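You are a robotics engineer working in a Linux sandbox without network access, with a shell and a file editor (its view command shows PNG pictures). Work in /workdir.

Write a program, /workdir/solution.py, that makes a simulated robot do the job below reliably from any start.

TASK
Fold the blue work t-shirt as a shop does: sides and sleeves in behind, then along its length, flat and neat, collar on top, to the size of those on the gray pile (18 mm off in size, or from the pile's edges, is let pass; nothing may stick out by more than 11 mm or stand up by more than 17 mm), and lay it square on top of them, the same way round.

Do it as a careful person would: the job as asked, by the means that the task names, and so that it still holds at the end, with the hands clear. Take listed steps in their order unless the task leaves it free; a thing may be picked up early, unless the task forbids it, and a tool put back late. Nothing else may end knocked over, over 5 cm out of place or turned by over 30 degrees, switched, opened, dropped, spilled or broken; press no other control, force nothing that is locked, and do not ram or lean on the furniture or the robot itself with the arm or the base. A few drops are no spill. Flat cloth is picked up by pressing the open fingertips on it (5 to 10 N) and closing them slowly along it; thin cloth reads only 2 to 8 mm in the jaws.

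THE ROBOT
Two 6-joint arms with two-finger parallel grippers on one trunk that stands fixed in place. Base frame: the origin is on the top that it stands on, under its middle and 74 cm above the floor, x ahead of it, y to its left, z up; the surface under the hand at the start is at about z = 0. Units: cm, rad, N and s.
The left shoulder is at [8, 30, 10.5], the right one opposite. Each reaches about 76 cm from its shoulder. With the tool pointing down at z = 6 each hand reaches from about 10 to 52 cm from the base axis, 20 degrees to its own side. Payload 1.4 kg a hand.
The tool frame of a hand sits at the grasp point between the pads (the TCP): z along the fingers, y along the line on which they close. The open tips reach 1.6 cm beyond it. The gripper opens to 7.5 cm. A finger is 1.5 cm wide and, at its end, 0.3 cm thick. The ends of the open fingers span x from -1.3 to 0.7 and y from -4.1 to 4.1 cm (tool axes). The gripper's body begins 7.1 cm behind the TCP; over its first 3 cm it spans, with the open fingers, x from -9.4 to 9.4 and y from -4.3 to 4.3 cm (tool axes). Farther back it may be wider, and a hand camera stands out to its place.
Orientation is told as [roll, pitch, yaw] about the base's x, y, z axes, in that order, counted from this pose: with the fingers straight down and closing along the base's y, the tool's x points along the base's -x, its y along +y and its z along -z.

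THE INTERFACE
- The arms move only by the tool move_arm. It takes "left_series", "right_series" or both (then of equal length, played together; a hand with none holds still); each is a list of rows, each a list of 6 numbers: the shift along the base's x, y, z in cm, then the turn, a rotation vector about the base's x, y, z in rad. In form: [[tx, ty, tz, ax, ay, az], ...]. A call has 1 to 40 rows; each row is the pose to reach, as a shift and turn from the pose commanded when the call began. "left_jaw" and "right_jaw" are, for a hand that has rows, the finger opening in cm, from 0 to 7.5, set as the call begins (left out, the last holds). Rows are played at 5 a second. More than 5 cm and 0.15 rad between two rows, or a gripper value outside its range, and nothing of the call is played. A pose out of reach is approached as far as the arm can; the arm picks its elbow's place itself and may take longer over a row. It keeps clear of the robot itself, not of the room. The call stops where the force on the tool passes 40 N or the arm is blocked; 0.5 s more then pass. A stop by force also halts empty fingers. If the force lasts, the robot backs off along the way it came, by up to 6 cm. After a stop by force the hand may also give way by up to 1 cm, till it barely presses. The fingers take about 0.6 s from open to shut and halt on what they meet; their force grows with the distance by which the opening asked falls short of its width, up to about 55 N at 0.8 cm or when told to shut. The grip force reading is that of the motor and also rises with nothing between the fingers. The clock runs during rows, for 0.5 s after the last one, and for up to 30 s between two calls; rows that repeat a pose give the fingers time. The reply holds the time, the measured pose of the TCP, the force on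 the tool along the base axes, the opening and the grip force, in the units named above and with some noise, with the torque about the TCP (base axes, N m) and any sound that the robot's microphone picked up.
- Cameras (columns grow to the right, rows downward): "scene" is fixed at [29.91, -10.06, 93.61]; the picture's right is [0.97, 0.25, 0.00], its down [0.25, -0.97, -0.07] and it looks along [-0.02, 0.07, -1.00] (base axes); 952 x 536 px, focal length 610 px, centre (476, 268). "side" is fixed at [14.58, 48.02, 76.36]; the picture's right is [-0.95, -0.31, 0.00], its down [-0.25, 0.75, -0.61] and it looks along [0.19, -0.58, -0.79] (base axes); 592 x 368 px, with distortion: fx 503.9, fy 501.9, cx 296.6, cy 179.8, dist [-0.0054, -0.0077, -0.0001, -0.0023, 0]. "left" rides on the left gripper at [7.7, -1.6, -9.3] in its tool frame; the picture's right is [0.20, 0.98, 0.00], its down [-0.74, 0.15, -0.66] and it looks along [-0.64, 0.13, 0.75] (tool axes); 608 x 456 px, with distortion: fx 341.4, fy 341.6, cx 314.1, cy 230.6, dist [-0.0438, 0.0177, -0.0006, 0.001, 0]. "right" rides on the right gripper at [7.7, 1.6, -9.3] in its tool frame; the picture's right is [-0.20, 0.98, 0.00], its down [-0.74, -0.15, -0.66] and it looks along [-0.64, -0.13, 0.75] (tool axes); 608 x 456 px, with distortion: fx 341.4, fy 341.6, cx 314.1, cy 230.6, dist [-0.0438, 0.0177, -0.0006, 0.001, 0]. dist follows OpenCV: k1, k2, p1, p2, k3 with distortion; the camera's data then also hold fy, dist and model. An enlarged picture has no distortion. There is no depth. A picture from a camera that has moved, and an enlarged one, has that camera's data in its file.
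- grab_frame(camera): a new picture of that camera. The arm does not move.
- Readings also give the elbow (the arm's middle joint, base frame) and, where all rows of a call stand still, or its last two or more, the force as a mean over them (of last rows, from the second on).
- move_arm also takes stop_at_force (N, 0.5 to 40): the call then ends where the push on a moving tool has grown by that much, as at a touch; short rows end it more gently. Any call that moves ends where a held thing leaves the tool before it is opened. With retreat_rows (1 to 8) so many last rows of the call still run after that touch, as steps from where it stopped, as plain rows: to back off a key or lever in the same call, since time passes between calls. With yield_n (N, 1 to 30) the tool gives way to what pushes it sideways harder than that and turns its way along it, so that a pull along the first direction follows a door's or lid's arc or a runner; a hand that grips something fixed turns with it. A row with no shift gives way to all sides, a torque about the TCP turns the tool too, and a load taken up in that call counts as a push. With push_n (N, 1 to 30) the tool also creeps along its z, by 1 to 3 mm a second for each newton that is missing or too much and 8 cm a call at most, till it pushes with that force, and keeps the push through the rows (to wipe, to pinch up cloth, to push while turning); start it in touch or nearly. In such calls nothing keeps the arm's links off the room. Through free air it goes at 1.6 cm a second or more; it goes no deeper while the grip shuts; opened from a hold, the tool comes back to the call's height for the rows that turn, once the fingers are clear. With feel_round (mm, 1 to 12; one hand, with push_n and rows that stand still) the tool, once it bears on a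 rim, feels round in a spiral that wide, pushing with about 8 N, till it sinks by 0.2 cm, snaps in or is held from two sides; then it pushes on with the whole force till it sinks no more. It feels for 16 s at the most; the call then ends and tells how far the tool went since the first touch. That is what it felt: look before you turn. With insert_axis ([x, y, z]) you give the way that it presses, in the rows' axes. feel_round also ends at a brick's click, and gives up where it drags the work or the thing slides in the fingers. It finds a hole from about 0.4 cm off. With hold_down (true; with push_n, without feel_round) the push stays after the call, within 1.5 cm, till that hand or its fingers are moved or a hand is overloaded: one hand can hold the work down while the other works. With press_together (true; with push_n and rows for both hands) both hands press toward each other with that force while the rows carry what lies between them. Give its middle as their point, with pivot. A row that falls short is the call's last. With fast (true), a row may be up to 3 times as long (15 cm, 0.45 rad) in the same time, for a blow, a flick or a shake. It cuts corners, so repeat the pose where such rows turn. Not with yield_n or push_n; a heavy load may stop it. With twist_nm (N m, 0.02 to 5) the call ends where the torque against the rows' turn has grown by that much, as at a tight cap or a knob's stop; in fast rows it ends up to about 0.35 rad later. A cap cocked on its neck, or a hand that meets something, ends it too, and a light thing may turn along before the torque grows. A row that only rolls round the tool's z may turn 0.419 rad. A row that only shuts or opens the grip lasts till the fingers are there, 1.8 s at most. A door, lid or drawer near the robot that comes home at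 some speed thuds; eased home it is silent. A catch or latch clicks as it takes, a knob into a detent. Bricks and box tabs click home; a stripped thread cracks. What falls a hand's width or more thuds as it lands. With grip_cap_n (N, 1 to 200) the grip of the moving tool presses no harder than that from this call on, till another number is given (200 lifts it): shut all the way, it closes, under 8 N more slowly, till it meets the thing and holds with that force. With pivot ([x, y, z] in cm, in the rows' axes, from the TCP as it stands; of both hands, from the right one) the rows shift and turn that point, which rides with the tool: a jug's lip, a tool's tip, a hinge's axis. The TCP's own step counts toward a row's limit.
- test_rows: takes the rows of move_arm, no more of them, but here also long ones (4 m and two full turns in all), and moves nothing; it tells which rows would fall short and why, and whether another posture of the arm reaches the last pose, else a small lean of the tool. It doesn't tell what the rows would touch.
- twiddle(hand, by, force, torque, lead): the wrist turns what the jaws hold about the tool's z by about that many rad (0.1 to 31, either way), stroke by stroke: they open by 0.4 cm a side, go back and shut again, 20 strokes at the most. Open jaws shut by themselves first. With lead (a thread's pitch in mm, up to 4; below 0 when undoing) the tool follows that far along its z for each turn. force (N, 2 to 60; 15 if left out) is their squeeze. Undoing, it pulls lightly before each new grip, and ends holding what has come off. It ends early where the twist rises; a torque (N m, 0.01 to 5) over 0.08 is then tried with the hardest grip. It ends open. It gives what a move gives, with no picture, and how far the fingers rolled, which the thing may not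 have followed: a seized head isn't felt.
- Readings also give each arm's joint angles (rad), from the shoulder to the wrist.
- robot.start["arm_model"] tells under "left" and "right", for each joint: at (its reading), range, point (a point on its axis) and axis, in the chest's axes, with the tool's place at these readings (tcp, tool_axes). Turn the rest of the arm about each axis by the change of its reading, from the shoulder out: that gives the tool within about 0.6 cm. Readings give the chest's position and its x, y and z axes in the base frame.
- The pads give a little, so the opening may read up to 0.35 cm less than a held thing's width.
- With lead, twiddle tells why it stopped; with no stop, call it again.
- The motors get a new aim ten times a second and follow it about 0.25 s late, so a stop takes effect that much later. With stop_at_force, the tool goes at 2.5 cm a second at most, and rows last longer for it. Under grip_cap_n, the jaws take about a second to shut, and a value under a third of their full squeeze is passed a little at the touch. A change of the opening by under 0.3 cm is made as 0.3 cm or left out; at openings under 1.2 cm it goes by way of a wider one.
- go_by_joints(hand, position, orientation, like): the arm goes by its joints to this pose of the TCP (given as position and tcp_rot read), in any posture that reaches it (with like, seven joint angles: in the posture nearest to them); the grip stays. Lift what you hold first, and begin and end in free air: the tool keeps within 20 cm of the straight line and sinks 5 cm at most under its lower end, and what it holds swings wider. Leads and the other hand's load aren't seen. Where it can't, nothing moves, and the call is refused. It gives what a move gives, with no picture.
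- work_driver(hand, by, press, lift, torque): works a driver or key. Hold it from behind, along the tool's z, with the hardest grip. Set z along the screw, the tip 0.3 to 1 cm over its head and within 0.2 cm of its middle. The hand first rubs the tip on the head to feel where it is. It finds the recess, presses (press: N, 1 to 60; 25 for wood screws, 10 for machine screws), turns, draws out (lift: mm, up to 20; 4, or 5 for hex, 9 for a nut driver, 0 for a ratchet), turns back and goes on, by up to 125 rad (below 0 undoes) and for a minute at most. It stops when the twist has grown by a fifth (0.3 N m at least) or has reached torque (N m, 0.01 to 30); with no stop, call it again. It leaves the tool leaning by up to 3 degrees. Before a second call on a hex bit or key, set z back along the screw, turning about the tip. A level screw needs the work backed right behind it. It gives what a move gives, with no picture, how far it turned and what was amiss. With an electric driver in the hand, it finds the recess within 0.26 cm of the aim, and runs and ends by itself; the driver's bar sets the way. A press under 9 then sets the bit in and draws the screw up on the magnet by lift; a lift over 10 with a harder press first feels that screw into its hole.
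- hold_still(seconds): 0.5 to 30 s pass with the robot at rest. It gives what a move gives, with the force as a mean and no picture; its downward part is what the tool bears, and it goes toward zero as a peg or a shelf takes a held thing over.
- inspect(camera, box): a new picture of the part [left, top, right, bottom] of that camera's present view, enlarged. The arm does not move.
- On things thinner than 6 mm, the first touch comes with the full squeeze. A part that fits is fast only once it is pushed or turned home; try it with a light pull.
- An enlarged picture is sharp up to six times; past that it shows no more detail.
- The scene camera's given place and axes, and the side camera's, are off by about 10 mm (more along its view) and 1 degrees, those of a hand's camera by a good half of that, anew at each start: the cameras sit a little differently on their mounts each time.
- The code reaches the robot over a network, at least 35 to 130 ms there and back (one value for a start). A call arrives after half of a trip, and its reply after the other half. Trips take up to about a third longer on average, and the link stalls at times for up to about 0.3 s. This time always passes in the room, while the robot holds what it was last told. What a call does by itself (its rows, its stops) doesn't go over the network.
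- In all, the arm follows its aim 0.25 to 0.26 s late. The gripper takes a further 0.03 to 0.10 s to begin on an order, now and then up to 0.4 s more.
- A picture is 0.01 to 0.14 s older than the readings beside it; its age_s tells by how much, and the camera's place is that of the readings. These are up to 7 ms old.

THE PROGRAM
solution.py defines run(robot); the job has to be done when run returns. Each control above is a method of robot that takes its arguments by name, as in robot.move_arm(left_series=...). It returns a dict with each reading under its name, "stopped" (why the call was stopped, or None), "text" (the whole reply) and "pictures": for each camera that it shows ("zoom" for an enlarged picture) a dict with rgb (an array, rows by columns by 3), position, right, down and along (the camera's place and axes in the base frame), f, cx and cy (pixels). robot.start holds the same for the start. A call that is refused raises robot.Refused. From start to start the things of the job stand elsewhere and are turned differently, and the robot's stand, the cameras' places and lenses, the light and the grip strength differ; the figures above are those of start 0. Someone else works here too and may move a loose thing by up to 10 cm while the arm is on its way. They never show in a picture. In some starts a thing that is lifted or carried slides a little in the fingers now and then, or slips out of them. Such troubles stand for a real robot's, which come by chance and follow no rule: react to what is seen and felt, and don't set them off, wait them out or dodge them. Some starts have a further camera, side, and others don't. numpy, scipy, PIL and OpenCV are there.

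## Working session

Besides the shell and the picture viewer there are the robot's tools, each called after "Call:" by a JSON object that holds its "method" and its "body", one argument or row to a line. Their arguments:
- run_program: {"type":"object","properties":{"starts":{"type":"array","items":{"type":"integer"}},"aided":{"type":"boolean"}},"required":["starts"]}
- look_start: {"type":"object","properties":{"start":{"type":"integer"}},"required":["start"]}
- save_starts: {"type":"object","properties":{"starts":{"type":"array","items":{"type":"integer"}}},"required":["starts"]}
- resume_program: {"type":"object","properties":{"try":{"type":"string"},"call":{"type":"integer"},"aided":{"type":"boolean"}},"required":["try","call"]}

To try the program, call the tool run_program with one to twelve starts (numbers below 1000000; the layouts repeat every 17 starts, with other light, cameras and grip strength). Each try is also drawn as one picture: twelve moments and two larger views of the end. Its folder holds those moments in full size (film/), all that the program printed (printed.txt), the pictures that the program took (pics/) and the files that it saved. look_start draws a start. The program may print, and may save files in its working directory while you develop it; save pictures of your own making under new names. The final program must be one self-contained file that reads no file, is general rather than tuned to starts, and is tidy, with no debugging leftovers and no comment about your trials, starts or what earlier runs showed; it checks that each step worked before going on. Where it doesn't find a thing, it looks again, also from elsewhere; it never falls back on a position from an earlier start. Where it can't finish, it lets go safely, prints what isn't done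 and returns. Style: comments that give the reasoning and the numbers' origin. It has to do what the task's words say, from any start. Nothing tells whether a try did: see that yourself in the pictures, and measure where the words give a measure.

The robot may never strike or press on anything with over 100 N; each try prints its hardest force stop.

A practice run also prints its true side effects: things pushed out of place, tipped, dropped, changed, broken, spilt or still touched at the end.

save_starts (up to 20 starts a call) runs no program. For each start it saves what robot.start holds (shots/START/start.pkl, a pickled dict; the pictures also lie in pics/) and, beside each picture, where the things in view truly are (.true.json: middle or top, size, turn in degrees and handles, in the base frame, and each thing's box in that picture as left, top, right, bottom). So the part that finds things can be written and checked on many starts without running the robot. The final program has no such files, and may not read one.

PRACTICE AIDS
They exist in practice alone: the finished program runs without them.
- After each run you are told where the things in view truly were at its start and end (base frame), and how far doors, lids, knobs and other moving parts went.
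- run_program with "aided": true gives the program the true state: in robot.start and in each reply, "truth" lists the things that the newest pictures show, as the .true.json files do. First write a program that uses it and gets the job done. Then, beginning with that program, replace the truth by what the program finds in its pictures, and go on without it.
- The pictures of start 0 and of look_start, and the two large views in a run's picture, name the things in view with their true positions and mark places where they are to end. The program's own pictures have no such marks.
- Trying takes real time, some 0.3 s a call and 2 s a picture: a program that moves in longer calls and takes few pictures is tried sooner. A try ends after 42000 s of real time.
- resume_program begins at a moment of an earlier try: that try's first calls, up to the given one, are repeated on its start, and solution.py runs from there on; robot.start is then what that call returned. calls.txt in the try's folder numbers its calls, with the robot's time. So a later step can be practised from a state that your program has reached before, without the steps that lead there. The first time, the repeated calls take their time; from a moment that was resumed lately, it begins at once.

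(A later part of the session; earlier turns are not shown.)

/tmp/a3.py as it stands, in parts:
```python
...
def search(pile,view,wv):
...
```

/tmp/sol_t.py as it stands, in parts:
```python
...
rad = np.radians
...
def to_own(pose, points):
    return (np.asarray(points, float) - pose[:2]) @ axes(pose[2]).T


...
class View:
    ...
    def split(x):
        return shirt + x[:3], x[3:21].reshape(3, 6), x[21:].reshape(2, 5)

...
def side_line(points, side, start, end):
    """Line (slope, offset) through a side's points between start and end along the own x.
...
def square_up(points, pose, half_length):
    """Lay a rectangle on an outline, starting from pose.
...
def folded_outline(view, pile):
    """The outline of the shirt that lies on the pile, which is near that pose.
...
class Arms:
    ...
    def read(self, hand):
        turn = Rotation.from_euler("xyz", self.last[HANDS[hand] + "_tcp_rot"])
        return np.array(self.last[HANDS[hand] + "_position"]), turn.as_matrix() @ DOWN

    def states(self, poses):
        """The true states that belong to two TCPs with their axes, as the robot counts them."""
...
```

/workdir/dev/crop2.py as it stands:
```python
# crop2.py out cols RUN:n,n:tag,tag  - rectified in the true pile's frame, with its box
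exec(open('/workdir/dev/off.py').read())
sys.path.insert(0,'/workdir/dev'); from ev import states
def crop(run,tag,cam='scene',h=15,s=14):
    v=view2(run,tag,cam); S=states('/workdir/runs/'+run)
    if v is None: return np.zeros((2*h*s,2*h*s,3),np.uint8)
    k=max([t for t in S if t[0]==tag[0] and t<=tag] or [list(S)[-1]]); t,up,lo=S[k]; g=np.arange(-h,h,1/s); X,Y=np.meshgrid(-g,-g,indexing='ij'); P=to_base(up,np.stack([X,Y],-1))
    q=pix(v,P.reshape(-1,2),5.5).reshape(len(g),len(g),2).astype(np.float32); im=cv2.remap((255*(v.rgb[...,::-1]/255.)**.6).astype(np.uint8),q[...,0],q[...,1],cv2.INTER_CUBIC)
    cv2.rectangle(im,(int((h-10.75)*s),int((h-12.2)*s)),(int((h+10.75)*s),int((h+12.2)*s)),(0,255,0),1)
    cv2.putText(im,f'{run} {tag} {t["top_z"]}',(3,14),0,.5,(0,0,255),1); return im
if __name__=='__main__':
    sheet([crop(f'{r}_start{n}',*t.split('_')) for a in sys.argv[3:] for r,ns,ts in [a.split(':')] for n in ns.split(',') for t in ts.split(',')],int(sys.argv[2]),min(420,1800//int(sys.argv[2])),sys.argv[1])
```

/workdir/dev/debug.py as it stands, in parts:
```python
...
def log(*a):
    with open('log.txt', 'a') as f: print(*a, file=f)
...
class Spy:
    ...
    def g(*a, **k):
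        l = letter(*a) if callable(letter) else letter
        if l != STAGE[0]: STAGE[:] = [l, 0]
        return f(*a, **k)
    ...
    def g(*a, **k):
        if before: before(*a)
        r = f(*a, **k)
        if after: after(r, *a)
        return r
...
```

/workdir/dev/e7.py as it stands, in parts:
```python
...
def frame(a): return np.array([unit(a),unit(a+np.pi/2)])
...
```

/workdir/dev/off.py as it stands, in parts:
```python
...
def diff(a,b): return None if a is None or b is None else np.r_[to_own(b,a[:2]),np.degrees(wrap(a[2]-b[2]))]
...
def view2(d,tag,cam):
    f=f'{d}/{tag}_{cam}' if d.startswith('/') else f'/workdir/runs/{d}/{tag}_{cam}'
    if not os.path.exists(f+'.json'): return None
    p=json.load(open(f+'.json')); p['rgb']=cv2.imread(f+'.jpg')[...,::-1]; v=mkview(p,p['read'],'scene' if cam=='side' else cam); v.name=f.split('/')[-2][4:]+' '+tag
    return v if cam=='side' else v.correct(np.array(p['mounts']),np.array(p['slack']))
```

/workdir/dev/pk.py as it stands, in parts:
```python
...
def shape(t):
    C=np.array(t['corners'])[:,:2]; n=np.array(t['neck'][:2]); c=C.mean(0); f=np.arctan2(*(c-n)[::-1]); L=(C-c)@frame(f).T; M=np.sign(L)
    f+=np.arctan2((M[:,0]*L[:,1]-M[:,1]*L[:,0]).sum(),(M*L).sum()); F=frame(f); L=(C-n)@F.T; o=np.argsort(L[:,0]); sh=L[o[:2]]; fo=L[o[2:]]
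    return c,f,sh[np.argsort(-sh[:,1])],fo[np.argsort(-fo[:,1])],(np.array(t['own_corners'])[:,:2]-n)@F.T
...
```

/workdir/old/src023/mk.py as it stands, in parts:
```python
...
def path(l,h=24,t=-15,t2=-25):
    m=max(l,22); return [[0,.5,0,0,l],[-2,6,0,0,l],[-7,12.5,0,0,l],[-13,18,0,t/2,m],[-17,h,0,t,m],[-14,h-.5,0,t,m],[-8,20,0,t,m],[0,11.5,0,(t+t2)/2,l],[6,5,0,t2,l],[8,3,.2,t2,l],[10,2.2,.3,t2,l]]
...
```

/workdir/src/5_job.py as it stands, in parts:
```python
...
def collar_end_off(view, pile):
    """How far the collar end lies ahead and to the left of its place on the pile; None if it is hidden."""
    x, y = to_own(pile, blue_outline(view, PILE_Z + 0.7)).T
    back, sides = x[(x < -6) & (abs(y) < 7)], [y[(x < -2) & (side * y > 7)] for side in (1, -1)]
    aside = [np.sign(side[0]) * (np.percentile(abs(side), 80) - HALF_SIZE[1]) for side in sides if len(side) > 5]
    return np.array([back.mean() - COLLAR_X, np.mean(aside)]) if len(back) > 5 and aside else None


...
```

View /tmp/m.png

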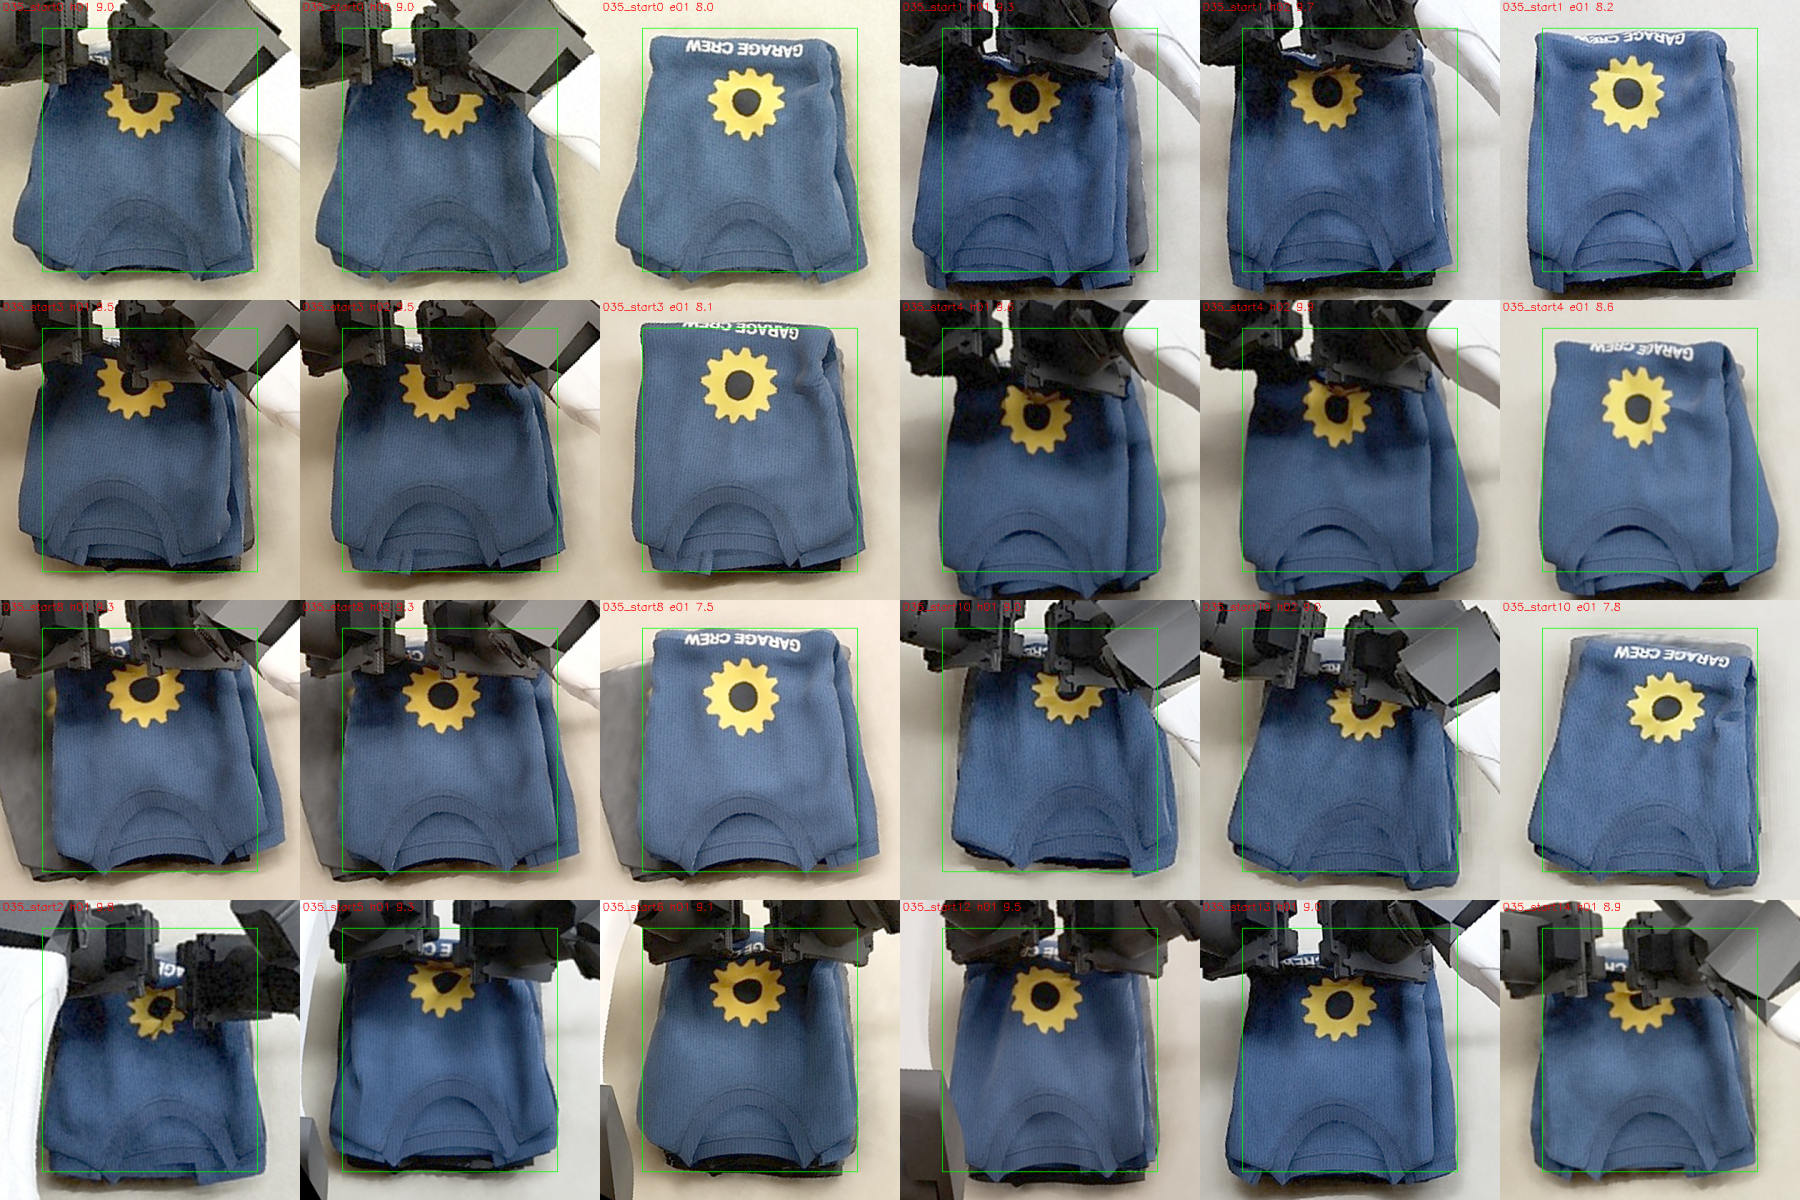

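```bash
cd /workdir; cat > dev/mid.py <<'E'
exec(open('/workdir/dev/shape.py').read().split("if __name__")[0])
R=[];D=[]
for r in sys.argv[1:]:
  for run in sorted(glob.glob(f'/workdir/runs/{r}_start*'),key=lambda r:int(r.split('start')[1])):
    S=states(run); L=open(run+'/log.txt').read(); p=np.array(re.search(r'LAYON \[(.*)\]',L)[1].split(),float); p[2]=rad(p[2]); out=[];ms=[]
    for tag in ('h01','h02'):
        v=view2(run,tag,'scene')
        if v is None: continue
        own=to_own(p,folded_outline(v,p)); ls=[side_line(own,s,-9,5) for s in (1,-1)]
        if any(l is None for l in ls): out.append(f'{tag} none {[l is None for l in ls]}'); ms.append(None); continue
        m=(ls[0]+ls[1])/2; ms.append(np.r_[m[1],np.degrees(m[0])]); out.append(f'{tag} {ms[-1]} old {collar_end_off(v,p) if 0 else ""}')
    e=view2(run,'e01','scene'); sq=square_up(folded_outline(e,p),p,12); own=to_own(p,folded_outline(e,p)); ls=[side_line(own,s,-9,10) for s in (1,-1)]; m=(ls[0]+ls[1])/2
    f=side_line(own[own[:,0]>8,::-1],1,-7.5,7.5); fin=np.r_[m[1],np.degrees(m[0]),-np.degrees(f[0])]
    print(run.split('/')[-1][:12].ljust(12),' '.join(out).ljust(60),'final y,sides,front',fin,'pile err',diff(p,S['e01'][1]))
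    if ms and ms[-1] is not None: R.append(np.r_[ms[-1],fin,diff(p,S['e01'][1])])
R=np.array(R); np.set_printoptions(precision=2); print(R.mean(0),R.std(0)); print(np.corrcoef(R.T)[:2,2:5]); print((R[:,0]-R[:,2]).std(),(R[:,1]-R[:,3]).std())
E
timeout 500 python3 dev/mid.py 033 034 035
```

```text
033_start0   h01 [ 0.9 -8.2] old  h02 [-0.2  2.3] old                     final y,sides,front [-0.3  0.6  1.6] pile err [-0.6  0.9  0.2]
033_start1   h01 [ 0.8 -2.1] old  h02 [-0.1  1.3] old                     final y,sides,front [-0.0  1.7  7.3] pile err [-1.0  1.1 -0.0]
033_start2   h01 none [True, False] h02 none [True, False]                final y,sides,front [ 0.5 -2.3 -6.3] pile err [-1.1 -0.6 -1.3]
033_start3   h01 [-0.0  2.0] old                                          final y,sides,front [ 0.1  3.6  0.6] pile err [-0.1  0.6 -0.3]
033_start4   h01 [-0.1  1.8] old  h02 [-0.5  3.8] old                     final y,sides,front [-0.5  4.1  1.2] pile err [-1.5  0.0  1.1]
033_start5   h01 [ 0.0  2.4] old                                          final y,sides,front [ 0.1  1.7  0.4] pile err [-0.3  0.5 -1.5]
033_start7   h01 [-0.0 -1.9] old                                          final y,sides,front [-0.0 -0.8 -2.5] pile err [-0.5 -0.0 -0.3]
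033_start8   h01 [-0.7  0.2] old                                          final y,sides,front [-0.6 -0.1 -4.3] pile err [-0.2 -0.4 -0.5]
033_start10  h01 [-0.6 -1.1] old                                          final y,sides,front [-0.7 -1.5  1.0] pile err [ 0.1 -0.2 -0.8]
033_start12  h01 [-0.1  4.3] old                                          final y,sides,front [-0.2  2.1  1.3] pile err [-0.7 -0.7  0.3]
033_start13  h01 [-1.0  0.9] old  h02 [-0.6 -0.9] old                     final y,sides,front [-0.6  0.2 -1.2] pile err [-1.1  0.8  0.1]
033_start14  h01 [ 0.2  0.7] old                                          final y,sides,front [ 0.2 -0.7 -1.8] pile err [-0.7  0.1  0.3]
034_start0   h01 none [False, True]                                       final y,sides,front [ 0.0 -1.3 -3.6] pile err [-0.5  1.7  2.9]
034_start1   h01 [ 0.6 -0.9] old  h02 [ 0.1 -0.1] old                     final y,sides,front [ 0.3  1.5  2.2] pile err [-1.0  1.0 -0.1]
034_start2   h01 none [True, False]                                       final y,sides,front [ 0.2 -1.9 -2.1] pile err [-1.1 -0.6 -0.9]
034_start3   h01 [-0.2  0.5] old                                          final y,sides,front [-0.2  1.8 -0.8] pile err [-0.1  0.4  0.0]
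034_start4   h01 [ 0.2 -2.2] old  h02 [-0.1  1.4] old                     final y,sides,front [-0.2  0.2  1.5] pile err [-1.5  0.1  0.9]
034_start5   h01 [-0.1  1.1] old                                          final y,sides,front [-0.1  0.9  0.2] pile err [-0.3  0.3 -1.3]
034_start7   h01 [ 0.5 -6.9] old  h02 [-0.5 -1.7] old                     final y,sides,front [-0.3 -0.8  3.1] pile err [-0.5 -0.0 -0.2]
034_start8   h01 [-0.9  3.2] old  h02 [-0.4 -0.5] old                     final y,sides,front [-0.6 -0.9 -2.6] pile err [-0.1 -0.4  0.4]
034_start10  h01 [-1.6  1.1] old  h02 [-0.5 -1.6] old                     final y,sides,front [-0.7 -2.4 -0.0] pile err [ 0.1 -0.1 -1.0]
034_start12  h01 [ 0.3  8.3] old                                          final y,sides,front [ 0.3  2.9 -1.6] pile err [-0.6 -0.7 -0.4]
034_start13  h01 [ 0.1 -6.6] old  h02 [-0.3 -2.7] old                     final y,sides,front [-0.2 -1.7 -0.6] pile err [-1.2  5.1 -3.6]
034_start14  h01 [-0.0 -2.2] old                                          final y,sides,front [ 0.1 -1.4 -2.5] pile err [-0.8  0.1  0.9]
035_start0   h01 [ 0.3 -3.3] old  h02 [-0.3 -1.0] old                     final y,sides,front [-0.3 -0.4 -1.3] pile err [-0.9  1.0 -1.5]
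035_start1   h01 [ 1.2 -3.6] old  h02 [ 0.2  1.5] old                     final y,sides,front [ 0.2  1.6  3.6] pile err [-1.2  1.2 -0.3]
035_start2   h01 none [True, False]                                       final y,sides,front [ 0.1  0.2 -1.2] pile err [-1.2 -0.4 -0.6]
035_start3   h01 [ 0.8 -2.5] old  h02 [-0.3  2.8] old                     final y,sides,front [-0.2  4.4  0.2] pile err [-0.0  0.7 -1.0]
035_start4   h01 [-0.2  2.2] old  h02 [-0.5  5.3] old                     final y,sides,front [-0.5  4.5  0.4] pile err [-1.8  0.1  0.6]
035_start5   h01 [-0.0  1.2] old                                          final y,sides,front [-0.0  1.7 -3.4] pile err [-0.3  0.8 -0.3]
035_start6   h01 [ 0.2 -0.4] old                                          final y,sides,front [ 0.2 -3.0 -1.2] pile err [-0.1 -0.4  0.0]
035_start8   h01 [-1.4  2.6] old  h02 [-0.6  0.1] old                     final y,sides,front [-0.6 -0.5 -2.9] pile err [-0.3  0.2  3.2]
035_start10  h01 [-1.8 -0.0] old  h02 [-0.6 -3.6] old                     final y,sides,front [-0.6 -3.8 -7.0] pile err [-1.6  0.2 -4.5]
035_start12  h01 [ 0.5  2.0] old                                          final y,sides,front [ 0.6 -2.5 -0.6] pile err [-0.7 -0.5  0.8]
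035_start13  h01 [-0.4 -1.3] old                                          final y,sides,front [-0.4 -0.5 -0.6] pile err [-1.1  1.1  0.3]
035_start14  h01 [ 0.3 -1.4] old                                          final y,sides,front [ 0.3 -1.3 -6.0] pile err [-0.9  0.8  2.5]
[-0.19  0.65 -0.17  0.35 -0.51 -0.67  0.42 -0.19] [ 0.32  2.46  0.33  2.12  2.72  0.51  1.00  1.40]
[[ 0.98  0.04  0.10]
 [ 0.26  0.76  0.32]]
0.06827497795630805 1.6155169734437722
```

```bash
cd /workdir; for n in 0 10 14 13 1; do echo "== $n"; grep -E '^pile|PILE [qgh]|LAYON|BESIDE' runs/035_start$n/log.txt; done; timeout 100 python3 dev/crop2.py /tmp/m.png 4 035:0,10,14,13:g01,g03
```

```text
== 0
pile [43.35 38.43 -8.8 ]
BESIDE [39.5 13.6 -3. ] strip [ 38.42 -17.4    7.94]
  PILE q02 [42.9, 26.5, 3.1] -7.0
  PILE q02 [42.2, 27.5, 1.0] -8.0
pile [42.44 27.62 -6.26]
pile [41.02 15.04 -6.47]
  PILE g01 [41.0, 15.5, 1.0] -5.0
  PILE g01 [41.6, 14.0, 3.1] -6.0
LAYON [41.02 15.04 -6.47]
  PILE h02 [41.8, 14.0, 3.1] -5.0
  PILE h02 [41.2, 15.4, 1.0] -4.0
== 10
pile [ 36.97  38.28 -23.8 ]
BESIDE [38.   13.68 -3.  ] strip [ 38.66 -17.32   7.95]
  PILE q02 [35.1, 25.7, 3.1] 23.0
  PILE q02 [34.2, 25.2, 1.0] 22.0
pile [35.49 25.41 23.86]
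pile [38.92 14.17  1.46]
  PILE g01 [37.2, 14.7, 1.0] 4.0
  PILE g01 [38.6, 14.3, 3.1] 4.0
LAYON [38.92 14.17  1.46]
  PILE h01 [39.4, 14.3, 3.1] 5.0
  PILE h01 [37.9, 14.6, 1.0] 5.0
  PILE h02 [40.5, 14.1, 3.1] 6.0
  PILE h02 [39.0, 14.3, 1.0] 6.0
== 14
pile [ 45.9   41.   -12.76]
BESIDE [39.5  13.43 -3.  ] strip [ 39.06 -17.57   8.18]
  PILE q02 [43.9, 29.2, 1.0] -14.0
  PILE q02 [44.5, 27.7, 3.1] -13.0
pile [ 43.65  28.04 -11.15]
pile [41.61 14.79 -4.24]
pile [40.07 13.64 -3.49]
  PILE g01 [40.3, 14.7, 1.0] -5.0
  PILE g01 [40.9, 12.7, 3.1] -6.0
LAYON [40.07 13.64 -3.49]
== 13
pile [44.44 37.7  -6.31]
BESIDE [39.5  13.47 -3.  ] strip [ 38.7  -17.53   7.96]
  PILE q02 [44.2, 26.3, 3.1] -14.0
  PILE q02 [43.5, 27.3, 1.0] -15.0
pile [ 43.04  27.47 -13.23]
pile [41.51 15.28 -3.9 ]
pile [40.14 13.81 -2.71]
  PILE g02 [41.2, 12.7, 3.1] -3.0
  PILE g02 [40.6, 13.9, 1.0] -4.0
LAYON [40.14 13.81 -2.71]
== 1
pile [42.59 42.47 19.53]
BESIDE [39.5  13.19 -3.  ] strip [ 38.84 -17.81   7.56]
  PILE q02 [42.3, 30.5, 1.0] -17.0
  PILE q02 [43.0, 29.2, 3.1] -18.0
pile [ 41.91  30.5  -18.23]
pile [41.76 15.49  3.94]
pile [40.17 13.03 -1.32]
  PILE g02 [41.3, 11.8, 3.1] -1.0
  PILE g02 [40.4, 12.7, 1.0] 0.0
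LAYON [40.17 13.03 -1.32]
```

View /tmp/m.png

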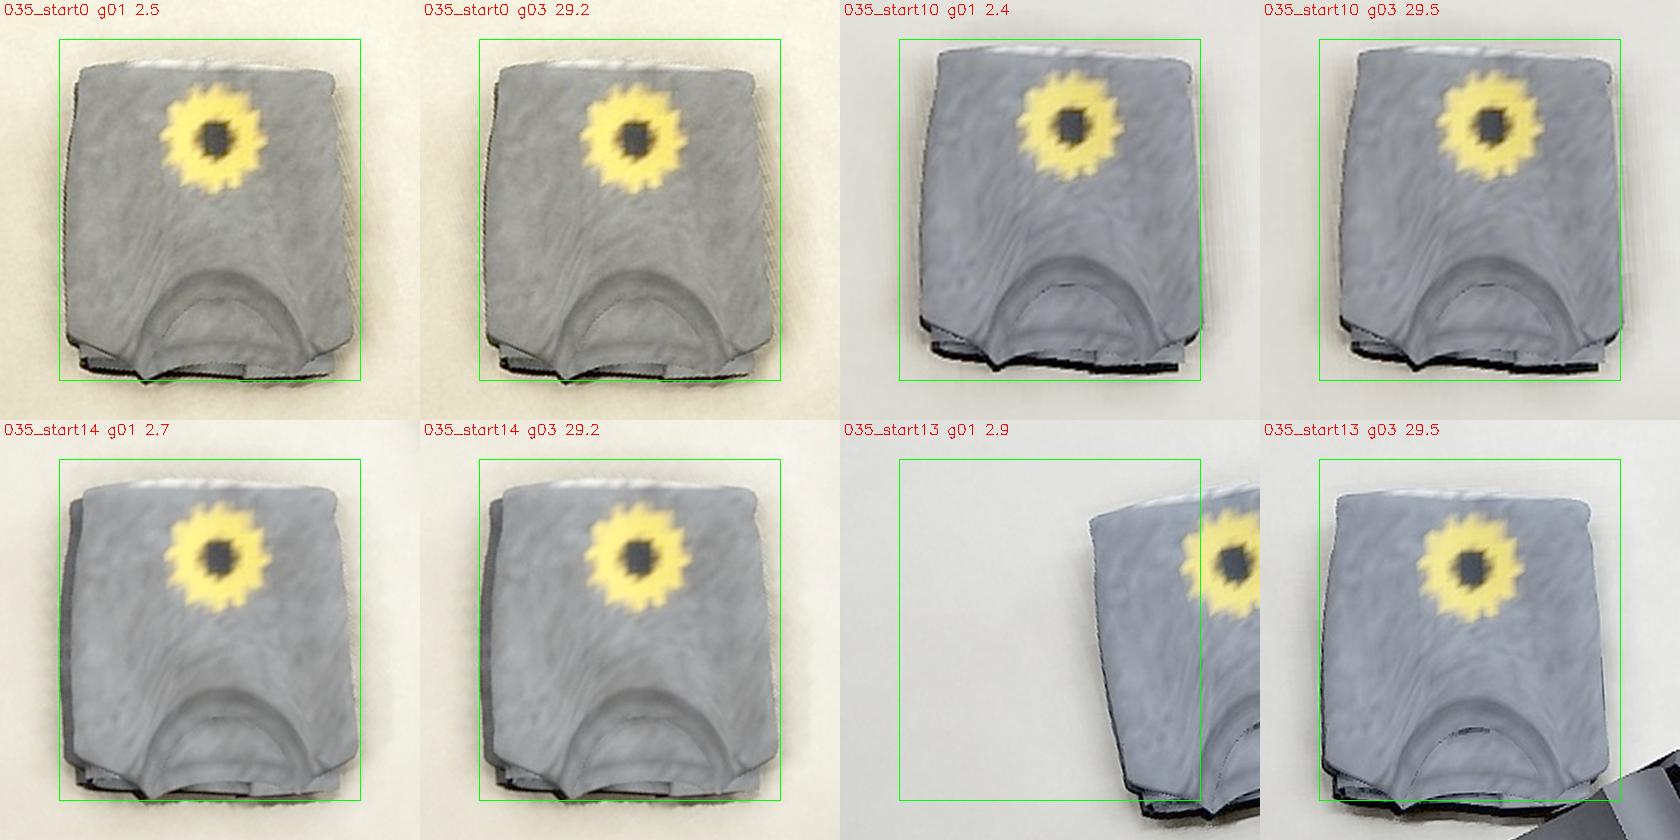

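```bash
cd /workdir; cat > dev/drag.py <<'E'
import sys,glob,re,numpy as np
sys.path.insert(0,'/workdir/dev'); from ev import states,frame
np.set_printoptions(precision=1,suppress=True,sign=' ',floatmode='fixed')
for r in sys.argv[1:]:
  for run in sorted(glob.glob(f'/workdir/runs/{r}_start*'),key=lambda r:int(r.split('start')[1])):
    S=states(run); g=[t for t in S if t[0]=='g']
    if not g or 'e01' not in S: continue
    p=S[g[-1]][1]; out=[]
    for t in [t for t in S if t[0]=='h']+['e01']:
        q=S[t][1]; d=np.r_[(q[:2]-p[:2])@frame(p[2]).T,np.degrees(q[2]-p[2])]; out.append(d)
    t=S[g[-1]][0]; low=min(c[2] for c in t['own_corners'][:2]),t['neck'][2]
    if abs(out[-1][:2]).max()>.25: print(run.split('/')[-1].ljust(12),*out,'low',low)
    else: print(run.split('/')[-1][4:].replace('start',''),low,end='; ')
  print()
E
python3 dev/drag.py 030 031 032 033 034 035
```

```text
0 (4.7, 4.4); 1 (4.8, 4.3); 2 (4.9, 6.4); 4 (2.4, 4.0); 6 (4.9, 4.1); 7 (4.3, 4.7); 9 (4.8, 4.5); 10 (4.6, 4.5); 11 (4.6, 4.1); 14 (5.1, 4.9); 15 (4.7, 4.3); 16 (4.6, 4.7); 
0 (3.8, 4.5); 1 (2.7, 4.6); 2 (4.7, 4.4); 3 (4.6, 4.3); 4 (5.0, 5.1); 5 (5.2, 5.4); 7 (4.6, 4.9); 8 (5.1, 4.3); 10 (4.9, 4.9); 12 (4.7, 4.7); 13 (4.2, 4.8); 14 (5.2, 5.0); 
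0 (4.2, 5.8); 1 (4.9, 7.2); 2 (5.7, 7.2); 3 (5.5, 7.1); 4 (4.4, 7.0); 5 (5.2, 6.6); 6 (5.1, 5.6); 7 (4.5, 6.2); 8 (5.4, 5.3); 10 (5.0, 5.9); 12 (5.8, 7.0); 032_start13  [ 0.0  0.0  0.0] [ 0.0  0.0  0.0] [ 0.4  0.1  1.0] [ 0.4  0.1  1.0] low (3.9, 6.4)

0 (3.4, 6.0); 1 (4.4, 7.4); 2 (5.2, 7.1); 3 (4.9, 7.2); 4 (4.9, 7.5); 5 (5.1, 6.8); 7 (5.1, 5.9); 8 (5.2, 6.2); 10 (4.2, 5.6); 12 (6.0, 7.0); 13 (4.6, 6.3); 14 (4.9, 5.8); 
0 (5.1, 5.5); 1 (4.6, 7.3); 2 (5.1, 7.0); 3 (5.0, 7.3); 4 (4.9, 7.0); 5 (5.7, 6.7); 7 (4.9, 6.4); 8 (5.5, 5.6); 034_start10  [ 0.2  0.0  0.0] [ 0.3 -0.1  0.0] [ 0.3 -0.1  0.0] low (4.3, 5.9)
12 (5.6, 7.2); 13 (4.8, 6.2); 14 (4.8, 5.8); 
0 (3.2, 5.9); 1 (2.7, 7.7); 2 (4.2, 8.0); 3 (4.9, 8.0); 4 (2.6, 7.0); 5 (4.8, 7.4); 6 (4.5, 6.2); 8 (4.4, 6.2); 035_start10  [ 0.8 -0.1  1.0] [ 1.9 -0.3  2.0] [ 1.9 -0.3  2.0] low (3.5, 6.4)
12 (4.8, 7.4); 13 (3.1, 6.1); 14 (3.5, 6.5); 
```

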